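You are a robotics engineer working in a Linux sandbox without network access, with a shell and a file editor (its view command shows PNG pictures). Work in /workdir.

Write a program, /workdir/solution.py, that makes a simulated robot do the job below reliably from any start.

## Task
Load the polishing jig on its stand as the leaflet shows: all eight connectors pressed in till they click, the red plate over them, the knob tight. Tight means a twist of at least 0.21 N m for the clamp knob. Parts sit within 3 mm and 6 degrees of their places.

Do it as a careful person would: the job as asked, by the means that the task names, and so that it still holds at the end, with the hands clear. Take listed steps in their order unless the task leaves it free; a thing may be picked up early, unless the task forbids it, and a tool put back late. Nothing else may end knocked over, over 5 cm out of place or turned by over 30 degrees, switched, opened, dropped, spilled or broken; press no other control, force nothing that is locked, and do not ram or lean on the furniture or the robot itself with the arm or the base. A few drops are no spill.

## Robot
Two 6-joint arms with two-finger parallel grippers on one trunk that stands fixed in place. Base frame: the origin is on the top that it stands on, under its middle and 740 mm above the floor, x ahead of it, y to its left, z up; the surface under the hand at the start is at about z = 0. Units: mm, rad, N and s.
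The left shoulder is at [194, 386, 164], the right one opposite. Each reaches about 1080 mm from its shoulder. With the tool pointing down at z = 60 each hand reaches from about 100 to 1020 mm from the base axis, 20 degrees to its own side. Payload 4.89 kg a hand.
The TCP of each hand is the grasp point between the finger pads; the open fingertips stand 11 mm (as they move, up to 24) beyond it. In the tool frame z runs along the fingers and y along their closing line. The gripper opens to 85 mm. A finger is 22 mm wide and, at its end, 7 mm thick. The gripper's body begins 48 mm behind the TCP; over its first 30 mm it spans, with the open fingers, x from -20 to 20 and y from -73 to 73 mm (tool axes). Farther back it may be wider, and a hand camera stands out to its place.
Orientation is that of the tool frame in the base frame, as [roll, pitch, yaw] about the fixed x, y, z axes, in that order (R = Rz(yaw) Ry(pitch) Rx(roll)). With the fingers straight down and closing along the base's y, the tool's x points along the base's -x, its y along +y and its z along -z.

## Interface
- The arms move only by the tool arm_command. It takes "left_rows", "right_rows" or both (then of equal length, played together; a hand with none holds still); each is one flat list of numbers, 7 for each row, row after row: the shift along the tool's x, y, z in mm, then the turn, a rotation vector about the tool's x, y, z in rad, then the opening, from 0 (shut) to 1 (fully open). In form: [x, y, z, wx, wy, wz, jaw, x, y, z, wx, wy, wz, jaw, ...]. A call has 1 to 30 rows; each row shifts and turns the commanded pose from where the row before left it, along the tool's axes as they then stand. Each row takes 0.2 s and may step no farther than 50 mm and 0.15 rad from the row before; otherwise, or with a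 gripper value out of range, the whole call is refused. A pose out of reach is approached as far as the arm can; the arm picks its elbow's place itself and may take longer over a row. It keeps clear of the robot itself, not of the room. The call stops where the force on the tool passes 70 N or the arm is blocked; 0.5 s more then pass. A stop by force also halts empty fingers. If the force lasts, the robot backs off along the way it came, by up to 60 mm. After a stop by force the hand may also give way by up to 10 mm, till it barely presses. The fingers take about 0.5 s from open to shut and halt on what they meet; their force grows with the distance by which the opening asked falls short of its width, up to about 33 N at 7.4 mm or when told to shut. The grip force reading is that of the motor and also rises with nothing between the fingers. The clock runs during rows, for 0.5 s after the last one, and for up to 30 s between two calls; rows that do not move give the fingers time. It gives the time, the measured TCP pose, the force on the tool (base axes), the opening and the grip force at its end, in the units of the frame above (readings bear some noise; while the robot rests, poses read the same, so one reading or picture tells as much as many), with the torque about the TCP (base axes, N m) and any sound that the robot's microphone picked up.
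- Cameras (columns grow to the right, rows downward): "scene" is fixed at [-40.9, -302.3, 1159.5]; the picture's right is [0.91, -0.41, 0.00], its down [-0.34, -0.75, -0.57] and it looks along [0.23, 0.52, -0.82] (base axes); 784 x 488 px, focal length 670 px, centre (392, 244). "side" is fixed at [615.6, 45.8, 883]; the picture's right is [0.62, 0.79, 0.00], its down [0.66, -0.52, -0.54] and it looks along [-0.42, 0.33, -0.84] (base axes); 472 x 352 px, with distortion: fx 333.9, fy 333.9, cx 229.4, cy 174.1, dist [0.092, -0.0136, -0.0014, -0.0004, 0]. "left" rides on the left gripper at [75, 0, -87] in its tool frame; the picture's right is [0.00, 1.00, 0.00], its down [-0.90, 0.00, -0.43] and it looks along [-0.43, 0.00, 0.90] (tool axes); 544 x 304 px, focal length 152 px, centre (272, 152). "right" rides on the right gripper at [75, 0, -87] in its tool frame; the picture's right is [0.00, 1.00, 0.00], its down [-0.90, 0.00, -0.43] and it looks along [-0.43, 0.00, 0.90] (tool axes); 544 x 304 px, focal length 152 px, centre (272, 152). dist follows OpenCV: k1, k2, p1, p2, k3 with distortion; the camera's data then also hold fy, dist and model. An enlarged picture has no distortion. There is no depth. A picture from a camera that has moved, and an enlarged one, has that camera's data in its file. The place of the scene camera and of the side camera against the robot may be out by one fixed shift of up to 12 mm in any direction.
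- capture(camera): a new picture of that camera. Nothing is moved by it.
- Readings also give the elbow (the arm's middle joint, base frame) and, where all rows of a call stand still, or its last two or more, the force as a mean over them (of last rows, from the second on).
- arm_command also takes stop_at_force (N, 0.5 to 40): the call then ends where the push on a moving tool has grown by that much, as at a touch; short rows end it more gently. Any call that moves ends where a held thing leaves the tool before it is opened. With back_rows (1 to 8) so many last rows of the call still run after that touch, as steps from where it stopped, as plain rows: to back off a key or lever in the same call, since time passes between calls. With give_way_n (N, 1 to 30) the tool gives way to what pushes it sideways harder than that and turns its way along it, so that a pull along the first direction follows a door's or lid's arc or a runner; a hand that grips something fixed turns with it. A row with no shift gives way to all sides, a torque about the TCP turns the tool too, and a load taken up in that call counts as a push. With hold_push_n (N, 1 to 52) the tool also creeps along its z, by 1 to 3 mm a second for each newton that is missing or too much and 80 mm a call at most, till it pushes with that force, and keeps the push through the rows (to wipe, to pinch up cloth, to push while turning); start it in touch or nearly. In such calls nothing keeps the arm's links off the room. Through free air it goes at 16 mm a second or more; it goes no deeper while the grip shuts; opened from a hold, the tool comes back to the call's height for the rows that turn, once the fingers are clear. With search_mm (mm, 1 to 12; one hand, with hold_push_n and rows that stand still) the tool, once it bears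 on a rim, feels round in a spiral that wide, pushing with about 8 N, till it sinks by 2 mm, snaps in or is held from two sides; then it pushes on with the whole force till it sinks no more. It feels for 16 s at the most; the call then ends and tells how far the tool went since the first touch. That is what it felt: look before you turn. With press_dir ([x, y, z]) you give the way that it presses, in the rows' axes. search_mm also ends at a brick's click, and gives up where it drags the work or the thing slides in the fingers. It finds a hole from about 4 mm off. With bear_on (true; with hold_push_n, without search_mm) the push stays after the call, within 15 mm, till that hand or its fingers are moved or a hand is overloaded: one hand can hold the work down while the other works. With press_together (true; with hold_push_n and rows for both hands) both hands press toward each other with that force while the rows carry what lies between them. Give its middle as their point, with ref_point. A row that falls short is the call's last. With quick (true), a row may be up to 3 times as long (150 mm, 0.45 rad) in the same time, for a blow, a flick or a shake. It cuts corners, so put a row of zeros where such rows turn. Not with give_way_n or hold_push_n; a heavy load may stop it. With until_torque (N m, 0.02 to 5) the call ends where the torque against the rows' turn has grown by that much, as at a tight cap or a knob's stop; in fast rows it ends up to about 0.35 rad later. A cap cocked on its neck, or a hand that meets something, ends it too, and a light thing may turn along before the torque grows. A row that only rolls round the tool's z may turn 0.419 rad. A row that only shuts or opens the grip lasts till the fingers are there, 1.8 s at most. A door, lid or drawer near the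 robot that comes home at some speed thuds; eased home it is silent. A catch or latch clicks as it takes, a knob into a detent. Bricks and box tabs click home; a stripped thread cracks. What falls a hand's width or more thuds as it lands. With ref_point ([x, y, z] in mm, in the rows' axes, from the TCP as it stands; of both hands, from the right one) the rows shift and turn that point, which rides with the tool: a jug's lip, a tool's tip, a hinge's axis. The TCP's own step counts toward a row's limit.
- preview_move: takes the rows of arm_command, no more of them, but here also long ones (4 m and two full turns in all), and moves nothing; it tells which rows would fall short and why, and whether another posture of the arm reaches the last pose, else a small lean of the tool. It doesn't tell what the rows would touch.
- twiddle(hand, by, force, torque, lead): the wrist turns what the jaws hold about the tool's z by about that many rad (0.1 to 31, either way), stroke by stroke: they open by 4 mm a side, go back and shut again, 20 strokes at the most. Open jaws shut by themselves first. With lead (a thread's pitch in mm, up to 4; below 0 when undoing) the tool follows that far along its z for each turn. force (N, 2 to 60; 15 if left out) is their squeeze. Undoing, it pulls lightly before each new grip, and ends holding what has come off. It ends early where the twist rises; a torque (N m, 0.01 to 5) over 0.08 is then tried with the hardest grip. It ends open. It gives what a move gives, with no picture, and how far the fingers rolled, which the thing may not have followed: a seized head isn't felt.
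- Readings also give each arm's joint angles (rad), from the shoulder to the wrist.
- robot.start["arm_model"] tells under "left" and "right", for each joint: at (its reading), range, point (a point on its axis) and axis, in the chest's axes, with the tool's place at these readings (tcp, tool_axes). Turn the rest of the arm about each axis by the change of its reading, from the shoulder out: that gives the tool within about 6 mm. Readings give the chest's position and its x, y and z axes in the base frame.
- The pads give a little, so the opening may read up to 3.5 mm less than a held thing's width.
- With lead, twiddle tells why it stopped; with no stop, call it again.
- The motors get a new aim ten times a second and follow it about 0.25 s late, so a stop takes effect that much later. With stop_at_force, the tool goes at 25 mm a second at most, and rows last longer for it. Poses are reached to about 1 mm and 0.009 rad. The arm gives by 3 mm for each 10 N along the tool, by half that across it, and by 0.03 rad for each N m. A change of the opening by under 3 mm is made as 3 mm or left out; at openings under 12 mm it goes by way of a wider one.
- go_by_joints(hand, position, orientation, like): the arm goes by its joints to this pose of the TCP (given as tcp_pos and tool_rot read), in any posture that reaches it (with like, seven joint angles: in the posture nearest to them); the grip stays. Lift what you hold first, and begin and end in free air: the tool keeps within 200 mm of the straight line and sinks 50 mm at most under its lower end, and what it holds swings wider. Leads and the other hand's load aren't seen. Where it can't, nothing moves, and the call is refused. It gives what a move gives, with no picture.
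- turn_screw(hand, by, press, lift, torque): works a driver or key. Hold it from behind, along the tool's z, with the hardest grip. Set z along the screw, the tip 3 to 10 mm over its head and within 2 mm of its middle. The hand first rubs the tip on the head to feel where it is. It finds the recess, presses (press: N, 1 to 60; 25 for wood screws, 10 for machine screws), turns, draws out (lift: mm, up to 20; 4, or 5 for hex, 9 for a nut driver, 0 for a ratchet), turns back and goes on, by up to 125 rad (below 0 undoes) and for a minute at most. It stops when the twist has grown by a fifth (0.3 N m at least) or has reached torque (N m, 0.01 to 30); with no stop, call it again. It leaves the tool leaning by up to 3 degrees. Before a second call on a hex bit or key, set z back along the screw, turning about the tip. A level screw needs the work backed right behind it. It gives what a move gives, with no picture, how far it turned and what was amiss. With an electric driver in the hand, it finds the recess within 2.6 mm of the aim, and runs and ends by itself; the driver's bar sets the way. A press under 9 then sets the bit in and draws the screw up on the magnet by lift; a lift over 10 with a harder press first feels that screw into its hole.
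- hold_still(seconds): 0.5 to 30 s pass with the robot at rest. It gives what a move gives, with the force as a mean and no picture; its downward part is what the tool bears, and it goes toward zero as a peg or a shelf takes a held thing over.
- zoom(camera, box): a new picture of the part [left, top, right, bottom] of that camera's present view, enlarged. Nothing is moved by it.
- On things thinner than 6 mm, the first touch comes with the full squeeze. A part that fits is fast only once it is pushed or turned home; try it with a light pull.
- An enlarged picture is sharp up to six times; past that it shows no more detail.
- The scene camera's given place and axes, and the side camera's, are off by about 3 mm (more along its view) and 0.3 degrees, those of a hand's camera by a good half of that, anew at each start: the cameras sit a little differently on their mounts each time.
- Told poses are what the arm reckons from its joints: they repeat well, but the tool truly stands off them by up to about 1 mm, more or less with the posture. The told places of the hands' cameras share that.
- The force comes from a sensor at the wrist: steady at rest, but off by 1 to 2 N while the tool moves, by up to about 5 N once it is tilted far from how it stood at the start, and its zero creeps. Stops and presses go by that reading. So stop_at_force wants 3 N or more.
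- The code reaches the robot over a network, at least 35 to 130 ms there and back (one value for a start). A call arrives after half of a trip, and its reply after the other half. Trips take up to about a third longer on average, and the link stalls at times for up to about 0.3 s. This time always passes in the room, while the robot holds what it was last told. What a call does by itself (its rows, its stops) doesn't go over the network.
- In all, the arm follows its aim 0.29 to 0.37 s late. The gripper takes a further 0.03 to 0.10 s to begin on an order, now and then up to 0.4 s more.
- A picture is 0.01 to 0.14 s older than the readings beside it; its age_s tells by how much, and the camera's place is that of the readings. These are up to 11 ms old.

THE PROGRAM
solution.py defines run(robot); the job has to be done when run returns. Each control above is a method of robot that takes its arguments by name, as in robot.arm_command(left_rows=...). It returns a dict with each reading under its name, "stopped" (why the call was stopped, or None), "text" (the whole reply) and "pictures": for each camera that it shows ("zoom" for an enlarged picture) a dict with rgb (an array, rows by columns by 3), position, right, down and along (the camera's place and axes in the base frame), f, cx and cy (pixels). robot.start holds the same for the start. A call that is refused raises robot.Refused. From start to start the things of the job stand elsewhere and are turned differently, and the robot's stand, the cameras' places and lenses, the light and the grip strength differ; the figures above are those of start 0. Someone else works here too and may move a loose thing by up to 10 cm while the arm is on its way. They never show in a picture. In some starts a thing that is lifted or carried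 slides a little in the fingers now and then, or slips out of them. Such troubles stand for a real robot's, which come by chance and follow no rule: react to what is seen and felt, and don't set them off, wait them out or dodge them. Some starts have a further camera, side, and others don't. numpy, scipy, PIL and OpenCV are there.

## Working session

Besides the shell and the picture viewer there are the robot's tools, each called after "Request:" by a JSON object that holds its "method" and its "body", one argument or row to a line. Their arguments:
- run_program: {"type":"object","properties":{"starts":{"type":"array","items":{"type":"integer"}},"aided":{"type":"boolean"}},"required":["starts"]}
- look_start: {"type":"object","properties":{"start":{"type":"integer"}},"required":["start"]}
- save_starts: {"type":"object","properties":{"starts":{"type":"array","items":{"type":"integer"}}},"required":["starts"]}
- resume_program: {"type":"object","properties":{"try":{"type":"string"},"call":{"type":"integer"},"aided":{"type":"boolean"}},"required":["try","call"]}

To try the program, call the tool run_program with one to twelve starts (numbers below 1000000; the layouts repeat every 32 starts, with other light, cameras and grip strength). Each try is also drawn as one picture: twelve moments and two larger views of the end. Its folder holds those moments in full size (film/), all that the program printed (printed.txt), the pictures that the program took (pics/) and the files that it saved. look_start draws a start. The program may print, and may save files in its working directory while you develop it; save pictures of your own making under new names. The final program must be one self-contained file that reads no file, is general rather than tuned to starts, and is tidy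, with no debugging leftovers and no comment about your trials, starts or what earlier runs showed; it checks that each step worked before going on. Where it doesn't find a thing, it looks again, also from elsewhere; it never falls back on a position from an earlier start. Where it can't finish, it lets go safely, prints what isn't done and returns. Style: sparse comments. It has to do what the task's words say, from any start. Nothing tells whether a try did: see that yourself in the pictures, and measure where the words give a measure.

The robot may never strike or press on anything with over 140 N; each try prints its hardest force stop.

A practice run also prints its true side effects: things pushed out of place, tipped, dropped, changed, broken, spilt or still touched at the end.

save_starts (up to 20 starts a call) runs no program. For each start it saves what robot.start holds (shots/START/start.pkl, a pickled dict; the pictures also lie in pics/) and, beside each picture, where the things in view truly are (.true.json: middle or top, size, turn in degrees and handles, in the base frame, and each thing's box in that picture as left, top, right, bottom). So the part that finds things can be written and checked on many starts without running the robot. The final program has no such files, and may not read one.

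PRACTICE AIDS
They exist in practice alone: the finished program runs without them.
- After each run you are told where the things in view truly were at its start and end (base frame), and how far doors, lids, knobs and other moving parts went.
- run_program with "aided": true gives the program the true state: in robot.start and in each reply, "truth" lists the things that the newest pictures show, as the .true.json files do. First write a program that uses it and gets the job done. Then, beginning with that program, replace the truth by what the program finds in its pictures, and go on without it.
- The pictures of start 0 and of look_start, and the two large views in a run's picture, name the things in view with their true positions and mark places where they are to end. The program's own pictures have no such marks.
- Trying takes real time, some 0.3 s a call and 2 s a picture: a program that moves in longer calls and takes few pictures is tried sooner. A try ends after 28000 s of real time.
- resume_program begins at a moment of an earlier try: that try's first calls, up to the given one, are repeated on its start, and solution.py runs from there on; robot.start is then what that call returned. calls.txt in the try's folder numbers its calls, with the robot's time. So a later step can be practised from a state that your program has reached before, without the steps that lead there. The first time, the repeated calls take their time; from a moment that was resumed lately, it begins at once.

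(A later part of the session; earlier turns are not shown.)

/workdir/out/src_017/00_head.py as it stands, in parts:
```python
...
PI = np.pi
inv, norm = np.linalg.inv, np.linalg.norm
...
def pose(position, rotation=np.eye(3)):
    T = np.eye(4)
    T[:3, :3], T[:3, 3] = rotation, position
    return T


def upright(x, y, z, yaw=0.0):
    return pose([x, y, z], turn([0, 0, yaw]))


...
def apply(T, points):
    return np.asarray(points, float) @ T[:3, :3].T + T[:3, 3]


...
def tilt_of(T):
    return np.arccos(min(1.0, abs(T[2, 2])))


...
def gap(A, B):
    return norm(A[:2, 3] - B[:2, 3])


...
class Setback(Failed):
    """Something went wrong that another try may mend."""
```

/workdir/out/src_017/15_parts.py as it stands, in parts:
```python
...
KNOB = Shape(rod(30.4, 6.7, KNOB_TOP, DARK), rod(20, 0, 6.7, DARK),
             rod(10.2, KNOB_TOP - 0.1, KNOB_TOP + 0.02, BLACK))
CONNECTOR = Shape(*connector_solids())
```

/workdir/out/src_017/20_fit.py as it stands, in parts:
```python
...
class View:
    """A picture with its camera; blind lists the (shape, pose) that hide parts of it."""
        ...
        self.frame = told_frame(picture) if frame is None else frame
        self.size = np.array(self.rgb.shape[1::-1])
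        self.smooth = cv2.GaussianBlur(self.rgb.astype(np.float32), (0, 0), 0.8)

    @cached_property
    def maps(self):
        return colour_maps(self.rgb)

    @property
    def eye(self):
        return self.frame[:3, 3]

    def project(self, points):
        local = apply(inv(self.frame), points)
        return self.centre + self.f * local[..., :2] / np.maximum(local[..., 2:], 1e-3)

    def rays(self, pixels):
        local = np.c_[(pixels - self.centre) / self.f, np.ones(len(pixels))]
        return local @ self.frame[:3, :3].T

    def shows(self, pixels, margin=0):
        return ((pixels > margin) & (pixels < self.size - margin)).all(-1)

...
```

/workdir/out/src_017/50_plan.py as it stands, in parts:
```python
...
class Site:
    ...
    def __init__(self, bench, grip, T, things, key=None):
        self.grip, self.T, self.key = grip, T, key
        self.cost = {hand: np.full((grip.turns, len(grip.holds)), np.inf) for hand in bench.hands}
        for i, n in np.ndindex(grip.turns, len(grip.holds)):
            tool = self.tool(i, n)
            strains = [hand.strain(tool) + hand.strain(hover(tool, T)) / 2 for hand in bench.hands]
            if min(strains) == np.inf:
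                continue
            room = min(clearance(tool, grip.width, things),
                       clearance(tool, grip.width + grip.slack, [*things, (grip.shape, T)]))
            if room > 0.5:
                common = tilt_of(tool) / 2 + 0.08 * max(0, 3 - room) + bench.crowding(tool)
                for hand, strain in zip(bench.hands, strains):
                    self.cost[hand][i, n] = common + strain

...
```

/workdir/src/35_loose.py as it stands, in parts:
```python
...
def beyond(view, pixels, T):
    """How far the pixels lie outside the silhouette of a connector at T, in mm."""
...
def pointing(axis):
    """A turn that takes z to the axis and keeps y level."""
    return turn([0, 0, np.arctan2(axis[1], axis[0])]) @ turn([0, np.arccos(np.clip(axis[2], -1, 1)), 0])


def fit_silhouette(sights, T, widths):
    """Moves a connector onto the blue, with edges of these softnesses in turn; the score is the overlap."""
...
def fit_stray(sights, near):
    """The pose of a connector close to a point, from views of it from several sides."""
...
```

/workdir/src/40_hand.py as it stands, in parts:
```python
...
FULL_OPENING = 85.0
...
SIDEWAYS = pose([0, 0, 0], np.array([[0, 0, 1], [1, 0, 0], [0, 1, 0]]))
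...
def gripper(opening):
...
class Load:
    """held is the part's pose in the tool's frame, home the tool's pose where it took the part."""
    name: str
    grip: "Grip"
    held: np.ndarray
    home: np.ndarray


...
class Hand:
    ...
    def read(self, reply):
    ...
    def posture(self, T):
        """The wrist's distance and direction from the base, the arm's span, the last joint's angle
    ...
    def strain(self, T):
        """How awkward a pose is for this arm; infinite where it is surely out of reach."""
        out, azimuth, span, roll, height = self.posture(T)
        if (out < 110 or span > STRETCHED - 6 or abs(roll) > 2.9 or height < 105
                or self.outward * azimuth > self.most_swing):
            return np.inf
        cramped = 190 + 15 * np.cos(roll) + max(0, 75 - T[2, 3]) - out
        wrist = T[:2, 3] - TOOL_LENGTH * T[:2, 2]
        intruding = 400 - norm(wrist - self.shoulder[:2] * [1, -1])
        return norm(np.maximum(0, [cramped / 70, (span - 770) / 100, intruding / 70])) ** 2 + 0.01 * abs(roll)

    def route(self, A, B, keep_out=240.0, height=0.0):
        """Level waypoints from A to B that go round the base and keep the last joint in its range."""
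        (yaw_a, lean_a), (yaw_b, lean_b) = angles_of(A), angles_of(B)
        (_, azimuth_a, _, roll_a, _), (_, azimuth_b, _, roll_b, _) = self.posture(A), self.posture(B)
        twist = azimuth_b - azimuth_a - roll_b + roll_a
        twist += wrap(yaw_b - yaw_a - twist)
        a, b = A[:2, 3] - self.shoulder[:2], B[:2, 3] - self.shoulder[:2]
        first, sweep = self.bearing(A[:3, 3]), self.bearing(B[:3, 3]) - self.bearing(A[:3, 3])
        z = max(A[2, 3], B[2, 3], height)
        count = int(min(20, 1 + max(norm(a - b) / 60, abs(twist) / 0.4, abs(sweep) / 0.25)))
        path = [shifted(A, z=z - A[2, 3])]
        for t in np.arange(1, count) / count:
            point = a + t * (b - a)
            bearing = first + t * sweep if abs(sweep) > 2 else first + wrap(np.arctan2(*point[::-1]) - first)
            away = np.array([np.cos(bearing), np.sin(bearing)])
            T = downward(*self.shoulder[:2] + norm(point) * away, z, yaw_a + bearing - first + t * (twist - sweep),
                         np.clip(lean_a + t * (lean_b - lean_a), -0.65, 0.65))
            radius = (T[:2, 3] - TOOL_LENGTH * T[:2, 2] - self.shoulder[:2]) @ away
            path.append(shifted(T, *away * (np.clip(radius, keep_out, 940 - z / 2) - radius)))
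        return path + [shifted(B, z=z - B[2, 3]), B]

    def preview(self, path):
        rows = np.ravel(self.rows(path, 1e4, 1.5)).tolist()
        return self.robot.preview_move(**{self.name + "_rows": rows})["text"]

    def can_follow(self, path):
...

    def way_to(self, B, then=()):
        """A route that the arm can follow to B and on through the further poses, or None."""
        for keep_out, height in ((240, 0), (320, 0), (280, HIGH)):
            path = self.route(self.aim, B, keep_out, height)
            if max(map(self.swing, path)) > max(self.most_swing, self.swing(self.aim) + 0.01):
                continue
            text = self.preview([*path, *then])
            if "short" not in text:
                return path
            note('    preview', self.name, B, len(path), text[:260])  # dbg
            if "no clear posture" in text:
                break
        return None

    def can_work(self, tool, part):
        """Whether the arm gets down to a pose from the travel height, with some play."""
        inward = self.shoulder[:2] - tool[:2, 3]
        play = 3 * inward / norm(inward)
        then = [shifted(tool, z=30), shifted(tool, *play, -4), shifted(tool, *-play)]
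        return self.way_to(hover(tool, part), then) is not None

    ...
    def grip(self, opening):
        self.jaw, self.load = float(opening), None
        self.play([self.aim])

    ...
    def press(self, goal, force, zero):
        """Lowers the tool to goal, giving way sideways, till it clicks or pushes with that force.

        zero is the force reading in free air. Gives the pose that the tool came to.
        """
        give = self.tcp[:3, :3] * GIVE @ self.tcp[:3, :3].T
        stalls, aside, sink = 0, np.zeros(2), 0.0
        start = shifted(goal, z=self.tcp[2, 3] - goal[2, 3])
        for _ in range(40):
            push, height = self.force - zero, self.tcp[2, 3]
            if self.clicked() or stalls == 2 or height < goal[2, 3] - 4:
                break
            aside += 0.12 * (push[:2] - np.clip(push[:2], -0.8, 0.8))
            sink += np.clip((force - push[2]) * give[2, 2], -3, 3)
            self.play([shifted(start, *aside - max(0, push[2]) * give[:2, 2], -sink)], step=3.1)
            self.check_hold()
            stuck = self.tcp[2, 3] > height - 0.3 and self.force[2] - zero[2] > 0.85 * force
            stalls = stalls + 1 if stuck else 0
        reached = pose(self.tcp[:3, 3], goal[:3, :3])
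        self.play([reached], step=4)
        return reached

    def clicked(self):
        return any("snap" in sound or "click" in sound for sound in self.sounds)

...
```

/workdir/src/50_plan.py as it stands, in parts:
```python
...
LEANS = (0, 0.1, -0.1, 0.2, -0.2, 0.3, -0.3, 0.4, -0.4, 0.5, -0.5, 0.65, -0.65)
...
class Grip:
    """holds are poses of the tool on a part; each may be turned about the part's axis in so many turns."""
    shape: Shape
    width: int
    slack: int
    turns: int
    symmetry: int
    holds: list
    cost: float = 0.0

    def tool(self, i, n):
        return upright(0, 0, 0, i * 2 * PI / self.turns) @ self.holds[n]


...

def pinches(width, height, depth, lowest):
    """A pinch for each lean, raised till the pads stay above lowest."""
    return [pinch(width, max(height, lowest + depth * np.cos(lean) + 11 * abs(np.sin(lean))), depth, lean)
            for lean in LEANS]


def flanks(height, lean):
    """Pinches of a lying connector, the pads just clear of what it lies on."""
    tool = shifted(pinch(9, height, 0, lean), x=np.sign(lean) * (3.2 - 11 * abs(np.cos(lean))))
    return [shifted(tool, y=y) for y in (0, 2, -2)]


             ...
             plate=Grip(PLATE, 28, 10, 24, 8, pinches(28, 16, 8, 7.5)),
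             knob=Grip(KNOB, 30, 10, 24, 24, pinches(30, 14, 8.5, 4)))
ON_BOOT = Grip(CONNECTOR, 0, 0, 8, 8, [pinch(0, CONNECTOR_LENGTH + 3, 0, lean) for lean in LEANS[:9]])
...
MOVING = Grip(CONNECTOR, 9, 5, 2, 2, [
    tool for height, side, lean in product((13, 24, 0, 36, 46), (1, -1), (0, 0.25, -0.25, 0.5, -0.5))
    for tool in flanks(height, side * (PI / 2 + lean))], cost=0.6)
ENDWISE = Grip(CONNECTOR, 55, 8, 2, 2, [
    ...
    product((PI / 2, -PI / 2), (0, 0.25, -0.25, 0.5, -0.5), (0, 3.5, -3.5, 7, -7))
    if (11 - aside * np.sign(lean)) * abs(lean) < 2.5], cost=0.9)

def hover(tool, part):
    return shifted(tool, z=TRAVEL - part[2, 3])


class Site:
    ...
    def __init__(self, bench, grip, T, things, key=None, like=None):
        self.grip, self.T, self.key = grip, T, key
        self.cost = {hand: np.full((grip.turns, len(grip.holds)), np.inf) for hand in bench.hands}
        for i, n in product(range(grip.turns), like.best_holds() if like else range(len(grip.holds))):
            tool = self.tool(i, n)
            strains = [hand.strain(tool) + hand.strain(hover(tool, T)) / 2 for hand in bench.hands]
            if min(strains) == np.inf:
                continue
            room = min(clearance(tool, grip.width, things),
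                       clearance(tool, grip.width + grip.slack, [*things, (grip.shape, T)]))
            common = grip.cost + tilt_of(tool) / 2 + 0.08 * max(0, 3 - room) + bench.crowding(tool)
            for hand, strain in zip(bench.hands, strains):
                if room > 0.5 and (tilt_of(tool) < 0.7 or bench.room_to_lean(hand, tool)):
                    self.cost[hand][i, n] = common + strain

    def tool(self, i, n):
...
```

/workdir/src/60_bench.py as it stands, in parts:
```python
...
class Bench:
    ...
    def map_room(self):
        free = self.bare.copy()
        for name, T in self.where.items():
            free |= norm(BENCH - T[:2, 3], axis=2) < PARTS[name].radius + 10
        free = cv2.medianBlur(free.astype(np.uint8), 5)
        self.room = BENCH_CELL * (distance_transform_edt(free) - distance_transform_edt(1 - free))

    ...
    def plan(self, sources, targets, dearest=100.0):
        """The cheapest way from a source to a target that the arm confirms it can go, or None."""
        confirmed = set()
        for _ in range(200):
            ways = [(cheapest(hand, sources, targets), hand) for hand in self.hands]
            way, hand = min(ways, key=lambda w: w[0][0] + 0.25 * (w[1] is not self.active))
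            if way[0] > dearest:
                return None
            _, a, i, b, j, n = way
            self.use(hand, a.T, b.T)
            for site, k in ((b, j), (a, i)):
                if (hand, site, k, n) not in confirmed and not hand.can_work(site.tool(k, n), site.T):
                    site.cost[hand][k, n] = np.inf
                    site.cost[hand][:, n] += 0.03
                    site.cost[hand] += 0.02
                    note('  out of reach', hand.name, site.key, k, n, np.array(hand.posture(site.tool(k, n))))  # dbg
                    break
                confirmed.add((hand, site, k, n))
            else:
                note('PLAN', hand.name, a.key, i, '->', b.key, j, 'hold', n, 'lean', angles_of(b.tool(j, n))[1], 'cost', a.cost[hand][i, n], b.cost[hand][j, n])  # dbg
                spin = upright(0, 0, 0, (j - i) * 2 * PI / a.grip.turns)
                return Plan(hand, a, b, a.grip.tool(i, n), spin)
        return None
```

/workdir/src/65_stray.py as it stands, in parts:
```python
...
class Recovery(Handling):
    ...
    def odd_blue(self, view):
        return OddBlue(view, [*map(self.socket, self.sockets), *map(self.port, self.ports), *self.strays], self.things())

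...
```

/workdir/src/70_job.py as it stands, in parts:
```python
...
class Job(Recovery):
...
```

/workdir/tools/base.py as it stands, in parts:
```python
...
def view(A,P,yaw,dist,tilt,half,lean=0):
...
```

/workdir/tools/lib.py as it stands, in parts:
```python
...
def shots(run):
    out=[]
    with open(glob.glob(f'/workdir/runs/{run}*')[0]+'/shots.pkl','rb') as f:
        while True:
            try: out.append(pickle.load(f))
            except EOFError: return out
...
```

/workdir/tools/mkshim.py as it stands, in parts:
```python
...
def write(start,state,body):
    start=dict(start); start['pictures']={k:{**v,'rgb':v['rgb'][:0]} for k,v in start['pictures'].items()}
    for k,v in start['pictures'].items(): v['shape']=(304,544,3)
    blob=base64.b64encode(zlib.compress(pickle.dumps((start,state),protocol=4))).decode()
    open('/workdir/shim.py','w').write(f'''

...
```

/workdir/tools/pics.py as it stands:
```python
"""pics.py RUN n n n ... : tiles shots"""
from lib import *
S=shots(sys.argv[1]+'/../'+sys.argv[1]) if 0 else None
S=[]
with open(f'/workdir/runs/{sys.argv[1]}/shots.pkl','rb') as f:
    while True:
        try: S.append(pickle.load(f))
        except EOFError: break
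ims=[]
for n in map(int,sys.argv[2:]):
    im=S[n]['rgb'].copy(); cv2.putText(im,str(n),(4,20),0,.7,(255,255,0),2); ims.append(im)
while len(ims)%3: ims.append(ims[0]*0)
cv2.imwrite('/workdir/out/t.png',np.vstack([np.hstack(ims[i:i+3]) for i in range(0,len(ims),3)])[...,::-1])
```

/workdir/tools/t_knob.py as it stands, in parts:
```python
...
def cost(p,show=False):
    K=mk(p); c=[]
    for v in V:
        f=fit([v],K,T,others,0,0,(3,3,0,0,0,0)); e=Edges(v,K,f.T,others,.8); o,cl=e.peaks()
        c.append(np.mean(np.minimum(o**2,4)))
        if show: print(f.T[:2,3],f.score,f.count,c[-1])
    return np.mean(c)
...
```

```bash
cd /workdir && n=$(grep -n "in hand connector.*-6\.[0-9]* " runs/018_start3/log.txt | head -1 | cut -d: -f1); sed -n "$((n-1)),$((n+9))p" runs/018_start3/log.txt | cut -c1-260; grep -h "^!" runs/018_start*/log.txt | sed 's/.*{/{/' | sed 's/[0-9.]\+/N/g' | sort | uniq -c | sort -rn | cut -c1-220 | head -20
```

```text
. 485.9 l [278.4 495.6 147.7] f [-0.98 -0.37 -0.57] tq [0.07 -0.11 -0.04] w 8.1 
  in hand connector 35 [-0.37 0.17 -0.17 -0.65 -6.69 -0.02] 0.8 44 true [0.09 -0.11 0.28] yaw -0 tilt 0
. 487.1 l [279.5 490.5 147.4] f [-0.70 -0.30 -0.60] tq [0.06 -0.07 -0.03] w 8.1 
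. 490.4 l [279.2 491.1 85.3] f [-0.80 -0.20 -0.20] tq [0.03 -0.10 -0.02] w 8.1 
. 491.3 l [279.4 491.1 82.0] f [-1.10 -0.20 -0.50] tq [0.03 -0.13 -0.04] w 8.1 
. 492.2 l [279.3 491.0 80.1] f [-0.80 0.00 1.10] tq [-0.02 -0.12 -0.03] w 8.1 
. 493.2 l [279.2 491.1 78.5] f [-3.10 -1.10 5.40] tq [0.06 -0.04 0.00] w 8.1 
. 494.2 l [279.3 491.1 78.4] f [-2.70 -1.40 5.20] tq [0.05 -0.06 -0.01] w 8.1 
. 495.1 l [279.3 491.1 78.4] f [-2.30 -1.30 5.30] tq [0.03 0.00 0.00] w 8.1 
. 496.0 l [279.3 491.1 78.4] f [-2.30 -1.40 5.40] tq [0.05 -0.02 0.00] w 8.1 
. 496.9 l [279.3 491.1 78.4] f [-2.40 -1.40 5.10] tq [0.07 -0.04 0.00] w 8.1 
    125 {'stopped': "row N (left hand): FORCE on the row's line, as far along as t"}
     53 {'heard': 'snap'}
     41 {'stopped': "row N (left hand): FORCE on the row's line, as far along as th"}
     11 {'left hand out of reach, approached as fa': "row N (row N: the arm would meet the robot's body; short by N mm and N rad)"}
      4 {'stopped': "row N (right hand): FORCE on the row's line, as far along as "}
      4 {'heard': 'thud'}
      2 {'stopped': 'row N (left hand): the torque grew by the amount asked; the commanded pose is now the measured one'}
      2 {'stopped': 'row N (left hand): the held thing left the tool; the commanded pose is now the measured one'}
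      1 {'stopped': 'row N (right hand): the torque grew by the amount asked; the commanded pose is now the measured one'}
      1 {'stopped': "row N (right hand): FORCE on the row's line, as far along as t"}
```

```bash
cd /workdir && for s in 0 5 6 11; do echo "== $s"; tools/ev 018_start$s | grep -E "STRAY|PLAN.*None|SETBACK|gripped stray|set down|stray again" | cut -c1-175 | head -14; done
```

```text
== 0
20:PLAN left None 7 -> None 7 hold 0 lean 0.0 cost 0.0 0.0
37:SETBACK load_jig the fingers missed the jig
45:PLAN left None 7 -> None 7 hold 0 lean 0.0 cost 0.0 0.0
101:SETBACK load_connector let go on purpose
131:STRAY [236.3 246.4 11.8 y65.4 t87.8] sc 0.87 n 2360 settled [236.3 246.4 12.0 y155.1 t87.8] true [-0.25 -0.80 -0.95] yaw 90 tilt 90
134:PLAN left None 1 -> None 1 hold 105 lean -0.0 cost 0.67 0.6
138:  stray again 27 [237.6 246.6 12.0 y154.1 t87.8] sc 0.63 n 106 true [-1.34 -0.54 -0.95] yaw -89 tilt 90
146:  gripped stray 6.8 [-0.60 0.33 0.94 -0.00 -0.00 -0.00]
153:  set down [-0.11 0.09 0.65 0.00 -0.00 0.00]
164:STRAY [360.7 500.7 4.6 y135.5 t88.6] sc 0.88 n 2193 settled [360.7 500.7 4.8 y-134.5 t88.6] true [0.00 -1.34 -0.14] yaw -90 tilt 90
168:PLAN left None 1 -> None 1 hold 45 lean -0.0 cost 0.61 0.6
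172:  stray again 32 [360.4 501.5 4.8 y-135.4 t88.6] sc 0.68 n 87 true [0.05 -1.81 -0.14] yaw -89 tilt 90
180:  gripped stray 8.8 [-0.13 -0.32 0.33 0.00 0.00 0.00]
187:  set down [-0.23 -0.17 -0.25 0.00 -0.00 0.00]
== 5
22:PLAN left None 8 -> None 20 hold 2 lean -0.1 cost 0.08 0.1
39:SETBACK load_jig the fingers missed the jig
47:PLAN left None 7 -> None 19 hold 2 lean -0.1 cost 0.05 0.1
107:SETBACK load_connector let go on purpose
137:STRAY [241.9 344.2 4.1 y-108.9 t89.6] sc 0.91 n 2597 settled [241.9 344.2 4.4 y-18.9 t89.6] true [-0.90 -0.13 -0.18] yaw 90 tilt 90
140:PLAN left None 1 -> None 1 hold 78 lean -0.25 cost 0.76 0.73
144:  stray again 28 [241.8 344.6 4.4 y-18.1 t89.6] sc 0.55 n 114 true [-0.71 -0.17 -0.18] yaw 89 tilt 90
152:  gripped stray 9.2 [-0.37 -0.19 -0.81 -0.00 -0.00 -0.01]
159:  set down [0.00 0.57 -2.71 -0.00 -0.00 -0.00]
168:STRAY [255.2 708.6 7.8 y179.7 t89.9] sc 0.92 n 1350 settled [255.2 708.6 4.2 y-90.3 t89.9] true [-0.33 -0.09 -0.20] yaw -90 tilt 90
649:PLAN left None 1 -> None 1 hold 75 lean -0.0 cost 0.6 0.63
653:  stray again 36 [254.2 709.0 4.2 y-91.0 t89.9] sc 0.62 n 91 true [0.35 -0.52 -0.20] yaw -89 tilt 90
661:  gripped stray 9.2 [0.04 -0.25 -0.38 0.00 -0.01 0.01]
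668:  set down [-0.30 -0.70 -2.15 -0.01 -0.00 0.00]
== 6
19:PLAN left None 15 -> None 15 hold 0 lean 0.0 cost 0.0 0.02
155:SETBACK load_connector let go on purpose
185:STRAY [312.2 429.8 0.5 y6.2 t0.4] sc 0.83 n 861 settled [312.2 429.7 0.0 y6.2 t0.0] true [-0.22 -0.69 0.50] yaw -5 tilt 0
186:PLAN left None 0 -> 4 0 hold 0 lean 0.0 cost 0.04 0.15
190:  stray again 28 [311.4 429.2 0.0 y2.2 t0.0] sc 0.90 n 63 true [0.55 -0.21 0.50] yaw -1 tilt 0
324:SETBACK load_connector let go on purpose
354:STRAY [267.9 508.9 35.4 y-4.9 t52.3] sc 0.82 n 1832 settled [267.9 508.9 36.4 y79.3 t52.3] true [0.09 -1.53 -0.61] yaw 11 tilt 129
== 11
19:PLAN left None 16 -> None 16 hold 0 lean 0.0 cost 0.0 0.02
78:SETBACK load_connector let go on purpose
109:STRAY [269.4 311.3 6.9 y85.5 t88.9] sc 0.91 n 2282 settled [269.4 311.3 4.7 y175.5 t88.9] true [1.23 -0.16 -0.15] yaw -89 tilt 90
112:PLAN left None 1 -> None 1 hold 135 lean -0.0 cost 0.62 0.6
116:  stray again 23 [269.9 310.2 4.7 y176.5 t88.9] sc 0.65 n 83 true [0.61 0.49 -0.15] yaw 89 tilt 90
124:  gripped stray 6.5 [0.54 0.24 -0.24 0.00 -0.00 0.00]
132:  set down [0.30 0.50 -3.05 0.00 -0.00 -0.00]
143:STRAY [230.2 786.3 6.1 y179.8 t88.9] sc 0.91 n 2256 settled [230.2 786.3 4.7 y-90.2 t88.9] true [-0.34 2.19 -0.15] yaw -90 tilt 90
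147:PLAN left None 1 -> None 1 hold 105 lean -0.0 cost 0.61 0.6
151:  stray again 28 [229.7 787.2 4.7 y-91.0 t88.9] sc 0.69 n 93 true [-0.16 1.35 -0.15] yaw -89 tilt 90
159:  gripped stray 7.1 [0.09 -0.25 -0.94 0.00 0.00 -0.01]
166:  set down [0.01 -0.41 -2.55 0.00 -0.00 0.00]
177:STRAY [5.0 714.5 7.0 y-135.5 t88.6] sc 0.91 n 2181 settled [5.0 714.5 4.8 y-45.5 t88.6] true [-0.74 0.93 -0.14] yaw -90 tilt 90
181:PLAN left None 1 -> None 1 hold 45 lean -0.0 cost 0.61 0.6
```

```bash
cd /workdir && for s in 0 5; do sed -n 20,38p runs/018_start$s/log.txt | cut -c1-170; done; grep -h -m2 "out of reach, appr" runs/018_start3/log.txt | cut -c1-250
```

```text
PLAN left None 7 -> None 7 hold 0 lean 0.0 cost 0.0 0.0
. 29.5 l [301.2 320.4 150.8] f [0.80 -0.20 0.40] tq [0.05 0.11 0.02] w 85.3 
. 30.6 l [301.2 320.6 150.8] f [0.57 -0.22 0.76] tq [0.03 0.09 0.02] w 85.3 
  match stand 5 [299.8 320.6 0.6 y89.9 t0.0] sc 0.93 n 188
. 34.1 l [283.0 604.3 150.2] f [0.20 -0.20 0.10] tq [0.04 0.01 0.00] w 85.3 
. 35.2 l [283.0 604.3 150.2] f [0.38 -0.15 0.14] tq [0.02 0.07 -0.01] w 85.3 
  match jig 6 [282.8 604.0 1.5 y138.0 t0.0] sc 0.96 n 480
. 36.8 l [283.0 604.3 150.2] f [0.36 -0.11 0.09] tq [0.05 0.05 0.00] w 29.6 
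. 37.8 l [283.0 604.4 150.2] f [0.30 -0.10 0.30] tq [0.02 0.03 0.00] w 29.6 
. 42.8 l [283.1 604.1 49.2] f [0.30 0.00 0.50] tq [0.02 0.06 0.02] w 29.6 
. 43.8 l [283.1 604.1 45.6] f [0.50 0.40 0.40] tq [-0.03 0.05 0.03] w 29.6 
. 45.0 l [283.1 604.1 45.5] f [0.51 0.46 0.49] tq [-0.06 0.05 0.04] w 0.0 
. 46.2 l [283.1 604.1 45.5] f [0.51 0.46 0.47] tq [-0.03 0.06 0.03] w 0.0 
  gripped 0.0 [0.3 0.0 44.0 y105.0 t0.1]
. 47.4 l [283.1 604.1 45.5] f [0.53 0.46 0.47] tq [-0.04 0.06 0.03] w 27.9 
. 49.0 l [283.1 603.9 70.6] f [0.60 0.00 0.60] tq [0.01 0.09 0.00] w 27.9 
. 50.6 l [283.0 603.9 149.6] f [0.50 -0.20 -0.40] tq [0.05 0.08 -0.02] w 27.9 
SETBACK load_jig the fingers missed the jig
. 52.0 l [283.0 603.6 199.8] f [0.00 -0.10 -0.10] tq [0.02 -0.01 -0.01] w 27.9 
  match jig 5 [225.6 642.9 0.6 y159.4 t0.0] sc 1.00 n 383
FOUND jig [225.6 642.9 0.6 y159.4 t0.0]
PLAN left None 8 -> None 20 hold 2 lean -0.1 cost 0.08 0.1
. 25.1 l [252.4 470.5 149.5] f [0.70 0.10 0.20] tq [-0.02 0.08 0.01] w 85.3 
. 26.1 l [252.4 470.6 149.8] f [0.51 0.17 0.33] tq [0.01 0.03 0.01] w 85.3 
  match stand 6 [250.7 470.0 -0.2 y90.0 t0.0] sc 0.99 n 137
. 30.3 l [226.7 640.9 150.6] f [-0.40 0.00 1.10] tq [0.00 -0.08 0.00] w 85.3 
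. 31.4 l [226.7 640.8 150.6] f [-0.39 0.04 1.15] tq [0.01 -0.10 -0.01] w 85.3 
  match jig 7 [225.3 642.5 0.6 y159.4 t0.0] sc 0.98 n 402
. 32.8 l [226.7 640.8 150.6] f [-0.39 0.04 1.13] tq [-0.05 -0.06 0.00] w 30.4 
. 33.6 l [225.8 641.7 150.6] f [-0.20 0.10 1.10] tq [-0.02 -0.05 0.00] w 30.4 
. 38.5 l [226.0 641.0 49.5] f [-0.40 0.50 1.20] tq [-0.09 -0.07 0.01] w 30.4 
. 39.4 l [226.4 640.9 45.5] f [0.20 0.40 1.30] tq [-0.07 0.02 0.02] w 30.4 
. 40.6 l [226.4 640.9 45.5] f [-0.19 0.21 1.15] tq [-0.02 -0.10 0.00] w 0.0 
. 41.7 l [226.4 640.9 45.5] f [-0.41 0.11 1.10] tq [-0.02 -0.07 0.00] w 0.0 
  gripped 0.0 [2.9 0.0 44.9 y119.8 t5.9]
. 42.8 l [226.4 640.9 45.5] f [-0.44 0.11 1.07] tq [-0.03 -0.05 0.01] w 27.9 
. 44.2 l [226.1 640.5 70.3] f [-0.10 0.10 0.70] tq [-0.03 -0.04 -0.01] w 27.9 
. 45.7 l [226.2 640.4 149.7] f [0.40 -0.30 0.60] tq [0.04 0.04 0.00] w 27.9 
! 2399.0 l [251.0 468.8 114.1] f [-1.20 0.70 -1.70] tq [-0.09 -0.22 -0.04] w 29.6 {'left hand out of reach, approached as fa': "row 11 (row 11: the arm would meet the robot's body; short by 0.0 mm and 0.122 rad)"}
! 2409.6 l [251.1 468.5 114.0] f [-3.00 0.30 -1.50] tq [0.01 -0.33 -0.03] w 29.9 {'left hand out of reach, approached as fa': "row 15 (row 15: the arm would meet the robot's body; short by 0.0 mm and 0.052 rad)"}
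```

```bash
cd /workdir && ls runs/018_start4/pics | tail -8; ls runs/018_start4/film; sed -n 385,450p runs/018_start4/log.txt | grep -E "match|in hand" | cut -c1-150; cd tools; python3 pics.py 018_start4 37 38 39 40 41 42 43 44 45
```

```text
618_right.json
618_right.png
619_scene.json
619_scene.png
625_left.json
625_left.png
626_scene.json
626_scene.png
00_0s.png
01_35s.png
02_72s.png
03_93s.png
04_131s.png
05_193s.png
06_268s.png
07_381s.png
08_505s.png
09_591s.png
10_640s.png
11_658s.png
  match plate 40 [75.0 109.6 -0.1 y-4.4 t0.0] sc 1.00 n 234
  match plate 40 [75.0 109.6 -0.1 y-4.4 t0.0] sc 1.00 n 234
  match plate 40 [74.9 109.5 0.1 y18.0 t0.0] sc 0.63 n 228
  match jig 41 [198.4 -197.9 22.4 y-44.8 t0.0] sc 0.91 n 551
  match plate 42 [75.7 109.6 -0.0 y-4.5 t0.0] sc 0.82 n 230
  in hand plate 43 [0.38 0.08 -0.55 -0.15 0.32 -0.11] 0.97 247 true [0.51 0.32 -0.08] yaw -45 tilt 1
```

View /workdir/out/t.png

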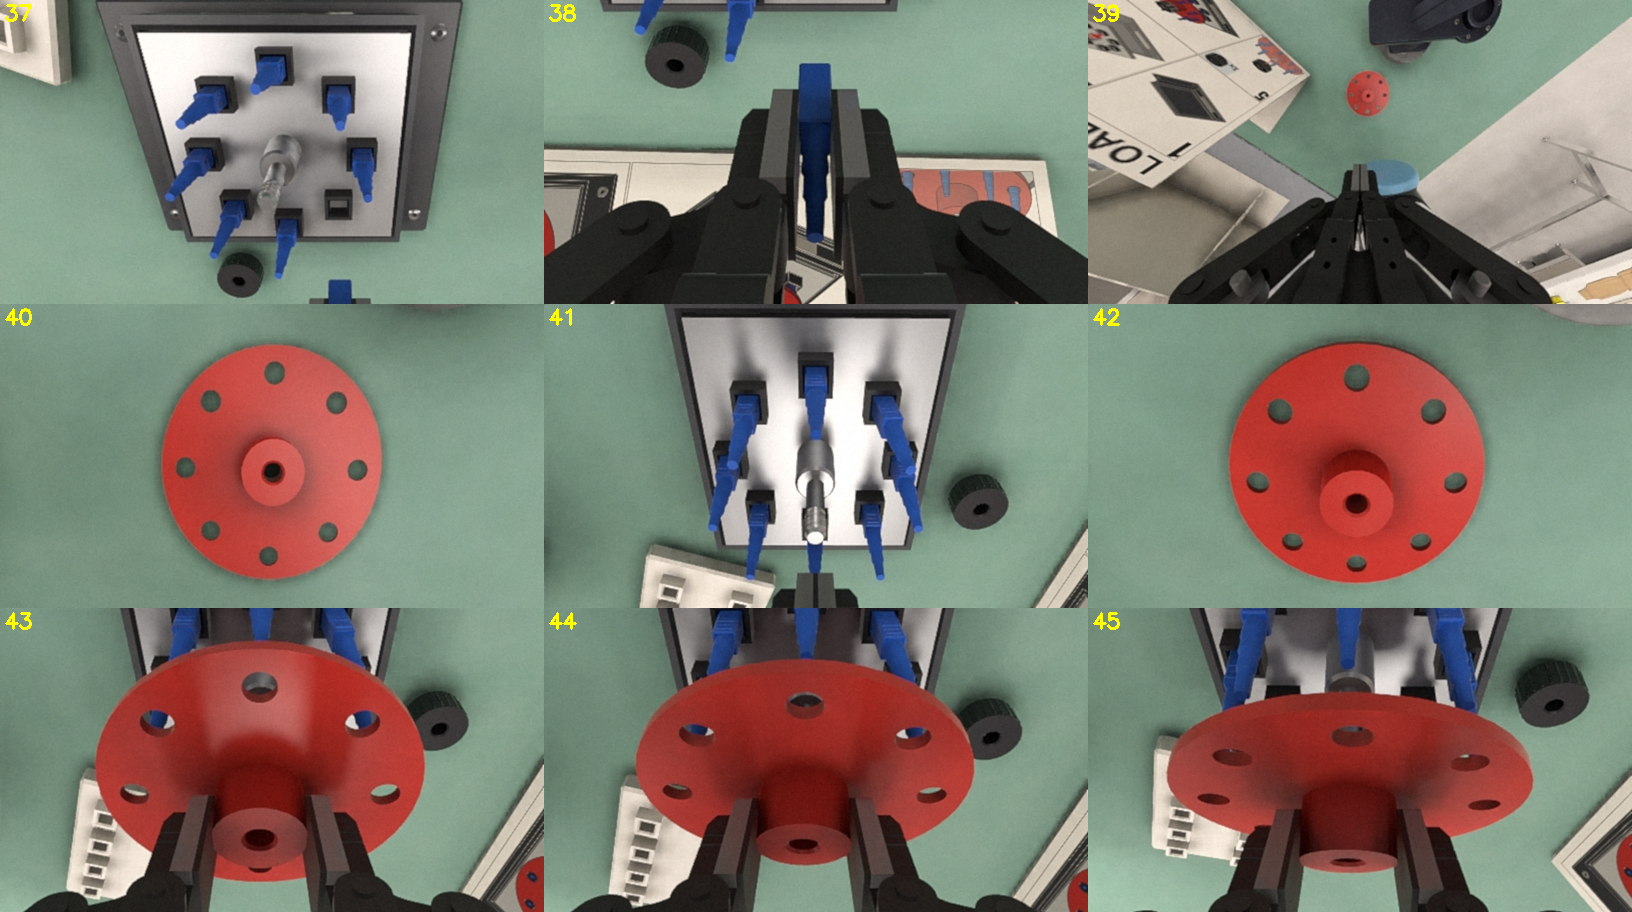

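```bash
cd /workdir && cp -r src out/src_018 && python3 - <<'EOF'
import re
def sub(f, a, b, n=1):
    s = open(f).read(); assert s.count(a) >= 1, (f, a); open(f, 'w').write(s.replace(a, b, n))
H='src/40_hand.py'
sub(H, '''    """held is the part's pose in the tool's frame, home the tool's pose where it took the part."""
    name: str
    grip: "Grip"
    held: np.ndarray
    home: np.ndarray
''', '''    """held is the part's pose in the tool's frame; home is the tool's pose where it took the part at origin."""
    name: str
    grip: "Grip"
    held: np.ndarray
    home: np.ndarray
    origin: np.ndarray
''')
sub(H, '''        if (out < 110 or span''', '''        if (out < 150 or span''')
sub(H, '''    def route(self, A, B''', '''    def squeeze(self, T, opening):
        """How far the gripper comes too near the arm's own base and shoulder."""
        if gap(T, pose(self.shoulder)) > 300:
            return 0.0
        frame = upright(*self.shoulder, self.posture(T)[1])
        ahead, aside, up = apply(inv(frame) @ T @ SIDEWAYS, gripper(opening).corners).T
        beside = np.maximum(0, np.abs(aside + self.outward * 98) - 60)
        return max(0, 100 - np.hypot(ahead, aside)[up < 60].min(initial=100), 80 - norm([ahead, beside, up], axis=0).min())

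    def route(self, A, B''')
sub(H, '''    def preview(self, path):
        rows = np.ravel(self.rows(path, 1e4, 1.5)).tolist()
        return self.robot.preview_move(**{self.name + "_rows": rows})["text"]
''', '''    def preview(self, path, opening=None):
        rows = np.array(self.rows(path, 1e4, 1.5))
        rows[:, 6] = (opening or self.jaw) / FULL_OPENING
        return self.robot.preview_move(**{self.name + "_rows": rows.ravel().tolist()})["text"]
''')
sub(H, "def way_to(self, B, then=()):", "def way_to(self, B, then=(), opening=None):")
sub(H, "text = self.preview([*path, *then])", "text = self.preview([*path, *then], opening)")
sub(H, "def can_work(self, tool, part):", "def can_work(self, tool, part, opening):")
sub(H, "return self.way_to(hover(tool, part), then) is not None", "return self.way_to(hover(tool, part), then, opening) is not None")
sub(H, '''            if self.clicked() or stalls == 2 or height < goal[2, 3] - 4:
                break
''', '''            if self.aim[2, 3] < height - 5 - push[2] * give[2, 2]:
                self.aim = self.tcp
                raise Setback(f"the {self.name} arm can't reach down far enough")
            if self.clicked() or stalls == 2 or height < goal[2, 3] - 4:
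                break
''')
P='src/50_plan.py'
sub(P, '''    def tool(self, i, n):
        return upright(0, 0, 0, i * 2 * PI / self.turns) @ self.holds[n]
''', '''    @property
    def opening(self):
        return self.width + self.slack + 2

    def tool(self, i, n):
        return upright(0, 0, 0, i * 2 * PI / self.turns) @ self.holds[n]
''')
sub(P, '''def pinches(width, height, depth, lowest):''', '''def pinches(width, height, depth, lowest, leans=LEANS):''')
sub(P, '''            for lean in LEANS]
''', '''            for lean in leans]
''')
sub(P, '''knob=Grip(KNOB, 30, 10, 24, 24, pinches(30, 14, 8.5, 4)))''', '''knob=Grip(KNOB, 30, 10, 48, 48, pinches(30, 14, 8.5, 4, (*LEANS, 0.8, -0.8, 0.95, -0.95))))''')
sub(P, '''    holds: list
    cost: float = 0.0
''', '''    holds: list
''')
sub(P, '''    for tool in flanks(height, side * (PI / 2 + lean))], cost=0.6)''', '''    for tool in flanks(height, side * (PI / 2 + lean))])
ON_TAIL = Grip(CONNECTOR, 6, 6, 2, 2, [
    tool for height, side, lean in product((36, 46), (1, -1), (0, 0.25, -0.25, 0.5, -0.5))
    for tool in flanks(height, side * (PI / 2 + lean))])''')
sub(P, "product((13, 24, 0, 36, 46), (1, -1)", "product((13, 24, 0), (1, -1)")
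sub(P, '''* abs(lean) < 2.5], cost=0.9)''', '''* abs(lean) < 2.5])''')
sub(P, '''            common = grip.cost + tilt_of(tool) / 2''', '''            common = tilt_of(tool) / 2''')
sub(P, '''                    self.cost[hand][i, n] = common + strain
''', '''                    self.cost[hand][i, n] = common + strain + hand.squeeze(tool, grip.opening) / 10
''')
B='src/60_bench.py'
sub(B, "hand.can_work(site.tool(k, n), site.T)", "hand.can_work(site.tool(k, n), site.T, site.grip.opening)")
EOF
grep -n "slack + 2\|Load(" src/*.py; python3 - <<'EOF'
import os; os.chdir('/workdir/tools')
import sys; sys.path.insert(0,'.')
from lib import *
S=[]
with open('/workdir/runs/018_start6/shots.pkl','rb') as f:
    while True:
        try: S.append(pickle.load(f))
        except EOFError: break
print(len(S))
EOF
sed -n 324,360p runs/018_start6/log.txt | grep -v "^\. " | cut -c1-200
```

```text
src/50_plan.py:21:        return self.width + self.slack + 2
src/62_handling.py:71:        hand.grip(grip.width + grip.slack + 2)
src/62_handling.py:83:        hand.aim, hand.load, hand.sounds = hand.tcp, Load(name, grip, held, hand.tcp), []
src/65_stray.py:94:        hand.grip(grip.width + grip.slack + 2)
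src/65_stray.py:106:        hand.aim, hand.load = hand.tcp, Load("connector", grip, inv(plan.grasp), hand.tcp)
57
SETBACK load_connector let go on purpose
STEP load_connector 439.3
  match holder 39 [310.7 333.5 0.6 y63.4 t0.0] sc 0.91 n 216
FOUND holder [310.7 333.5 0.6 y63.4 t0.0]
  match plate 41 [278.1 793.1 0.2 y4.9 t0.0] sc 1.00 n 234
  match plate 41 [278.0 793.2 0.2 y-13.3 t0.0] sc 0.62 n 233
  match plate 41 [278.1 793.1 0.2 y4.9 t0.0] sc 1.00 n 234
FOUND plate [278.1 793.1 0.2 y4.9 t0.0]
  match knob 43 [280.6 672.2 0.0 y0.0 t0.0] sc 0.84 n 50
FOUND knob [280.6 672.2 0.0 y0.0 t0.0]
  blobs 44 [264.3 490.4 20.0]
STRAY [267.9 508.9 35.4 y-4.9 t52.3] sc 0.82 n 1832 settled [267.9 508.9 36.4 y79.3 t52.3] true [0.09 -1.53 -0.61] yaw 11 tilt 129
    preview left [267.0 503.9 131.9 y79.3 t9.0] 9 left hand would fall short: row 11, 12 (row 11: the arm would meet the robot's body; short by 24.0 mm and 0.0 rad; no clear posture reaches the last p
  out of reach left None 1 84 [155.8 0.94 137.7 2.70 289.6]
    preview left [265.1 493.8 123.9 y79.3 t9.0] 9 left hand would fall short: row 9, 10, 11, 12 (row 9: the arm would meet the robot's body; short by 100.0 mm and 0.0 rad; no clear posture reaches the
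  out of reach left None 1 24 [150.6 0.91 128.5 2.67 281.9]
```

```bash
cd /workdir/tools && cat >> lib.py <<'EOF'
def loadall(path):
    out=[]
    with open(path,'rb') as f:
        while True:
            try: out.append(pickle.load(f))
            except EOFError: return out
class _R: pass
def job_at(run,k):
    start,st=loadall(f'/workdir/runs/{run}/states.pkl')[k]; rb=_R(); rb.start=start; j=Job(rb)
    for a,v in st['job'].items(): setattr(j,a,v)
    j.map_room(); j.active=next((h for h in j.hands if h.name==st['active']),None); return j
def V(c): return View(c,c['frame'],[(gripper(round(c['w'])),c['tcp']@SIDEWAYS)])
def overlay(sights,T):
    row=[]
    for s in sights:
        im=s.view.rgb.copy(); d=beyond(s.view,s.pixels.reshape(-1,2),T).reshape(304,544); im[np.abs(d)<.2]=(255,255,0)
        c=s.view.project(apply(T,[0,0,27.5])); row.append(cv2.resize(cv2.getRectSubPix(im,(200,200),tuple(map(float,c))),None,fx=2,fy=2))
    return np.hstack(row)
EOF
cat > t_flip.py <<'EOF'
from lib import *
S=loadall('/workdir/runs/018_start6/shots.pkl'); st=loadall('/workdir/runs/018_start6/states.pkl')
k=[i for i,(a,b) in enumerate(st) if abs(b['time']-439.3)<.2][0]; j=job_at('018_start6',k)
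sights=[j.odd_blue(V(S[n])) for n in (45,46,47)]
f=fit_stray(sights,np.array([264.3,490.4,20])); print(f.score,f.T[:3,2],f.T[:3,3])
mid=apply(f.T,[0,0,27.5]); T=pose(mid,pointing(-f.T[:3,2]))@pose([0,0,-27.5])
g=fit_silhouette(sights,T,(1.5,.7,.5,.25)); print(g.score,g.T[:3,2],g.T[:3,3])
cv2.imwrite('/workdir/out/t.png',np.vstack([overlay(sights,f.T),overlay(sights,g.T)])[...,::-1])
EOF
python3 t_flip.py
```

```text
0.8168808789986582 [-0.15 -0.78 -0.61] [267.94 508.91  35.37]
0.5888719048915004 [0.11 0.65 0.75] [261.72 473.72   3.56]
```

View /workdir/out/t.png

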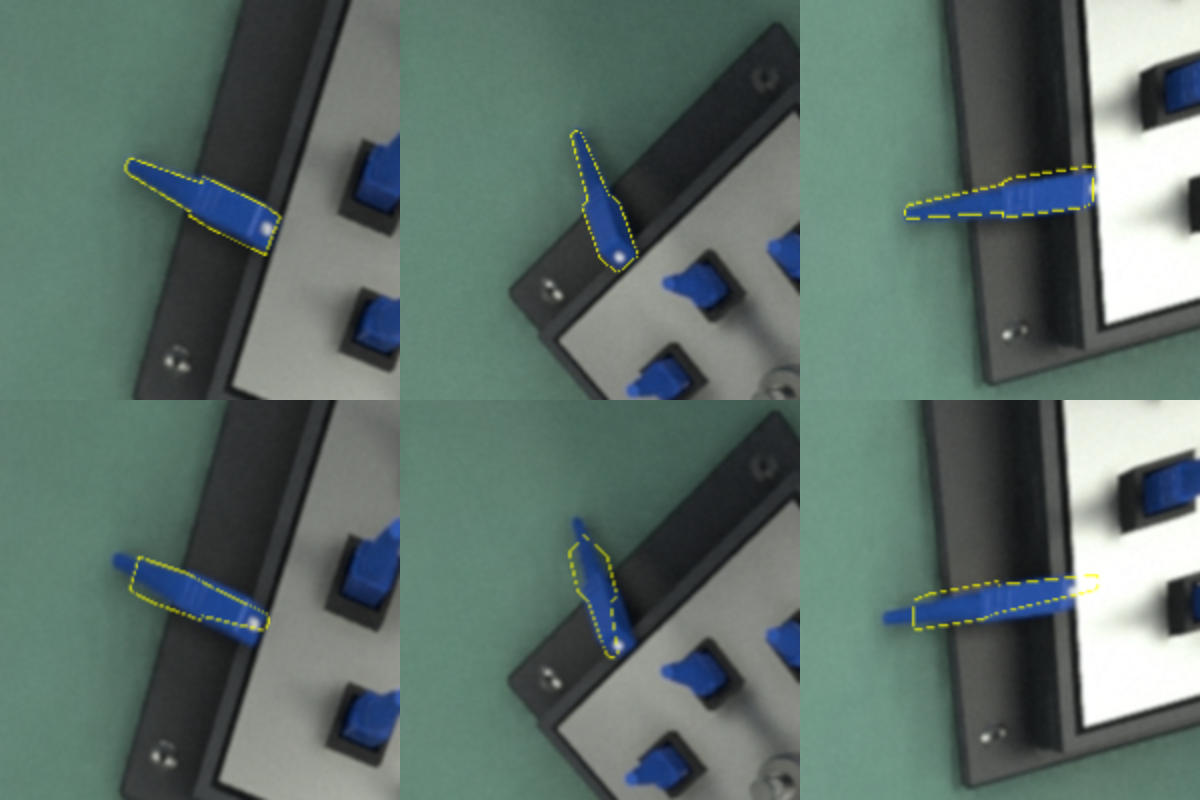

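```bash
cd /workdir && sed -n 168,649p runs/018_start5/log.txt | grep -v "^\. " | sed 's/hand would fall short://; s/reaches the last pose//' | cut -c1-180 | head -12;  sed -n 168,649p runs/018_start5/log.txt | grep "out of reach" | awk '{print $4}' | sort | uniq -c; tools/ev 018_start5 | grep -E "STRAY|PLAN.*None|SETBACK|STEP" | cut -c1-120 | sed -n 8,40p; tail -3 runs/018_start5/log.txt | cut -c1-200; cat runs/018_start5/printed.txt
```

```text
STRAY [255.2 708.6 7.8 y179.7 t89.9] sc 0.92 n 1350 settled [255.2 708.6 4.2 y-90.3 t89.9] true [-0.33 -0.09 -0.20] yaw -90 tilt 90
STEP load_connector 239.0
    preview left [90.0 187.5 127.3 y-90.0 t0.0] 9 left  row 11, 12 (row 11: the arm would meet the robot's body; short by 21.0 mm and 0.0 rad; no clear posture  from here; it does 
  out of reach left None 1 75 [192.3 -0.83 140.5 -2.41 270.0]
    preview left [184.4 225.6 127.3 y-45.0 t0.0] 8 left  row 10, 11 (row 10: the arm would meet the robot's body; short by 24.0 mm and 0.0 rad; no clear posture  from here; it does
  out of reach left None 1 75 [187.9 -0.38 137.7 -2.74 270.0]
    preview left [165.0 217.5 127.3 y-90.0 t0.0] 8 left  row 10, 11 (row 10: the arm would meet the robot's body; short by 27.0 mm and 0.0 rad; no clear posture  from here; it does
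  out of reach left None 1 75 [184.5 -0.46 135.5 -2.04 270.0]
    preview left [192.5 245.0 127.3 y-0.0 t0.0] 11 left  row 13, 14 (row 13: the arm would meet the robot's body; short by 34.0 mm and 0.0 rad; no clear posture  from here; it does
  out of reach left None 1 75 [173.8 -0.27 129.1 2.88 270.0]
    preview left [90.0 200.5 127.3 y-90.0 t0.0] 9 left  row 11, 12 (row 11: the arm would meet the robot's body; short by 33.0 mm and 0.0 rad; no clear posture  from here; it does 
  out of reach left None 1 15 [176.4 -0.79 130.6 -2.36 270.0]
    181 left
109:STEP load_connector 140.3
137:STRAY [241.9 344.2 4.1 y-108.9 t89.6] sc 0.91 n 2597 settled [241.9 344.2 4.4 y-18.9 t89.6] true [-0.90 -0.13 -0.18]
140:PLAN left None 1 -> None 1 hold 78 lean -0.25 cost 0.76 0.73
168:STRAY [255.2 708.6 7.8 y179.7 t89.9] sc 0.92 n 1350 settled [255.2 708.6 4.2 y-90.3 t89.9] true [-0.33 -0.09 -0.20] 
169:STEP load_connector 239.0
646:STEP load_connector 305.5
649:PLAN left None 1 -> None 1 hold 75 lean -0.0 cost 0.6 0.63
677:STRAY [197.8 650.0 6.3 y-89.8 t88.9] sc 0.92 n 1564 settled [197.8 650.0 4.7 y0.2 t88.9] true [-0.29 -0.92 -0.15] ya
678:STEP load_connector 363.8
681:PLAN left None 0 -> None 0 hold 63 lean 0.25 cost 0.73 0.73
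710:STRAY [110.0 195.1 5.2 y-134.4 t88.8] sc 0.91 n 2358 settled [110.0 195.1 4.7 y-44.4 t88.8] true [-1.36 0.65 -0.15] 
711:STEP load_connector 421.2
714:PLAN left None 0 -> None 0 hold 63 lean 0.25 cost 0.71 0.73
741:STRAY [225.5 677.0 6.3 y0.6 t89.4] sc 0.92 n 1520 settled [225.5 677.0 4.2 y-89.4 t89.4] true [0.18 -1.54 -0.49] yaw
742:STEP load_connector 480.2
745:PLAN left None 0 -> None 0 hold 60 lean 0.0 cost 0.61 0.6
773:STRAY [275.1 786.8 6.2 y0.4 t89.9] sc 0.93 n 1527 settled [275.1 786.8 4.2 y-89.6 t89.9] true [-0.28 -1.34 -0.25] ya
774:STEP load_connector 533.2
777:PLAN left None 0 -> None 1 hold 22 lean 1.2 cost 0.19 0.6
804:STRAY [219.6 651.6 1.5 y-0.4 t0.4] sc 0.91 n 618 settled [219.6 651.5 0.0 y-0.4 t0.0] true [0.37 -0.53 0.50] yaw 0 t
805:STEP load_connector 588.5
806:PLAN left None 3 -> 7 3 hold 15 lean 0.3 cost 0.19 0.23
839:STEP load_connector 632.5
873:STEP load_connector 674.8
913:STEP load_connector 725.0
953:STEP load_connector 775.5
987:STEP load_connector 819.5
1027:STEP load_connector 862.6
1043:SETBACK load_connector let go on purpose
1045:STEP load_connector 884.6
1073:STRAY [302.8 359.3 6.2 y123.6 t86.0] sc 0.90 n 2090 settled [302.8 359.3 5.1 y152.2 t86.0] true [-0.54 -0.08 -0.04]
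1076:PLAN left None 1 -> None 1 hold 75 lean -0.0 cost 0.86 0.6
1104:STRAY [250.2 701.8 8.7 y-81.2 t88.4] sc 0.92 n 1236 settled [250.2 701.8 4.9 y-90.0 t88.4] true [-0.20 -0.32 0.87] 
  out of reach left None 1 75 [116.4 -0.21 107.2 0.57 270.0]
. 998.5 l [339.8 493.9 300.0] f [-0.41 0.65 0.62] tq [-0.09 -0.05 0.00] w 14.1 
REAL 973.8
Stopped, as no connector can be brought to a free port. Not done: all eight connectors pressed in, the red plate over them, the knob tight.
```

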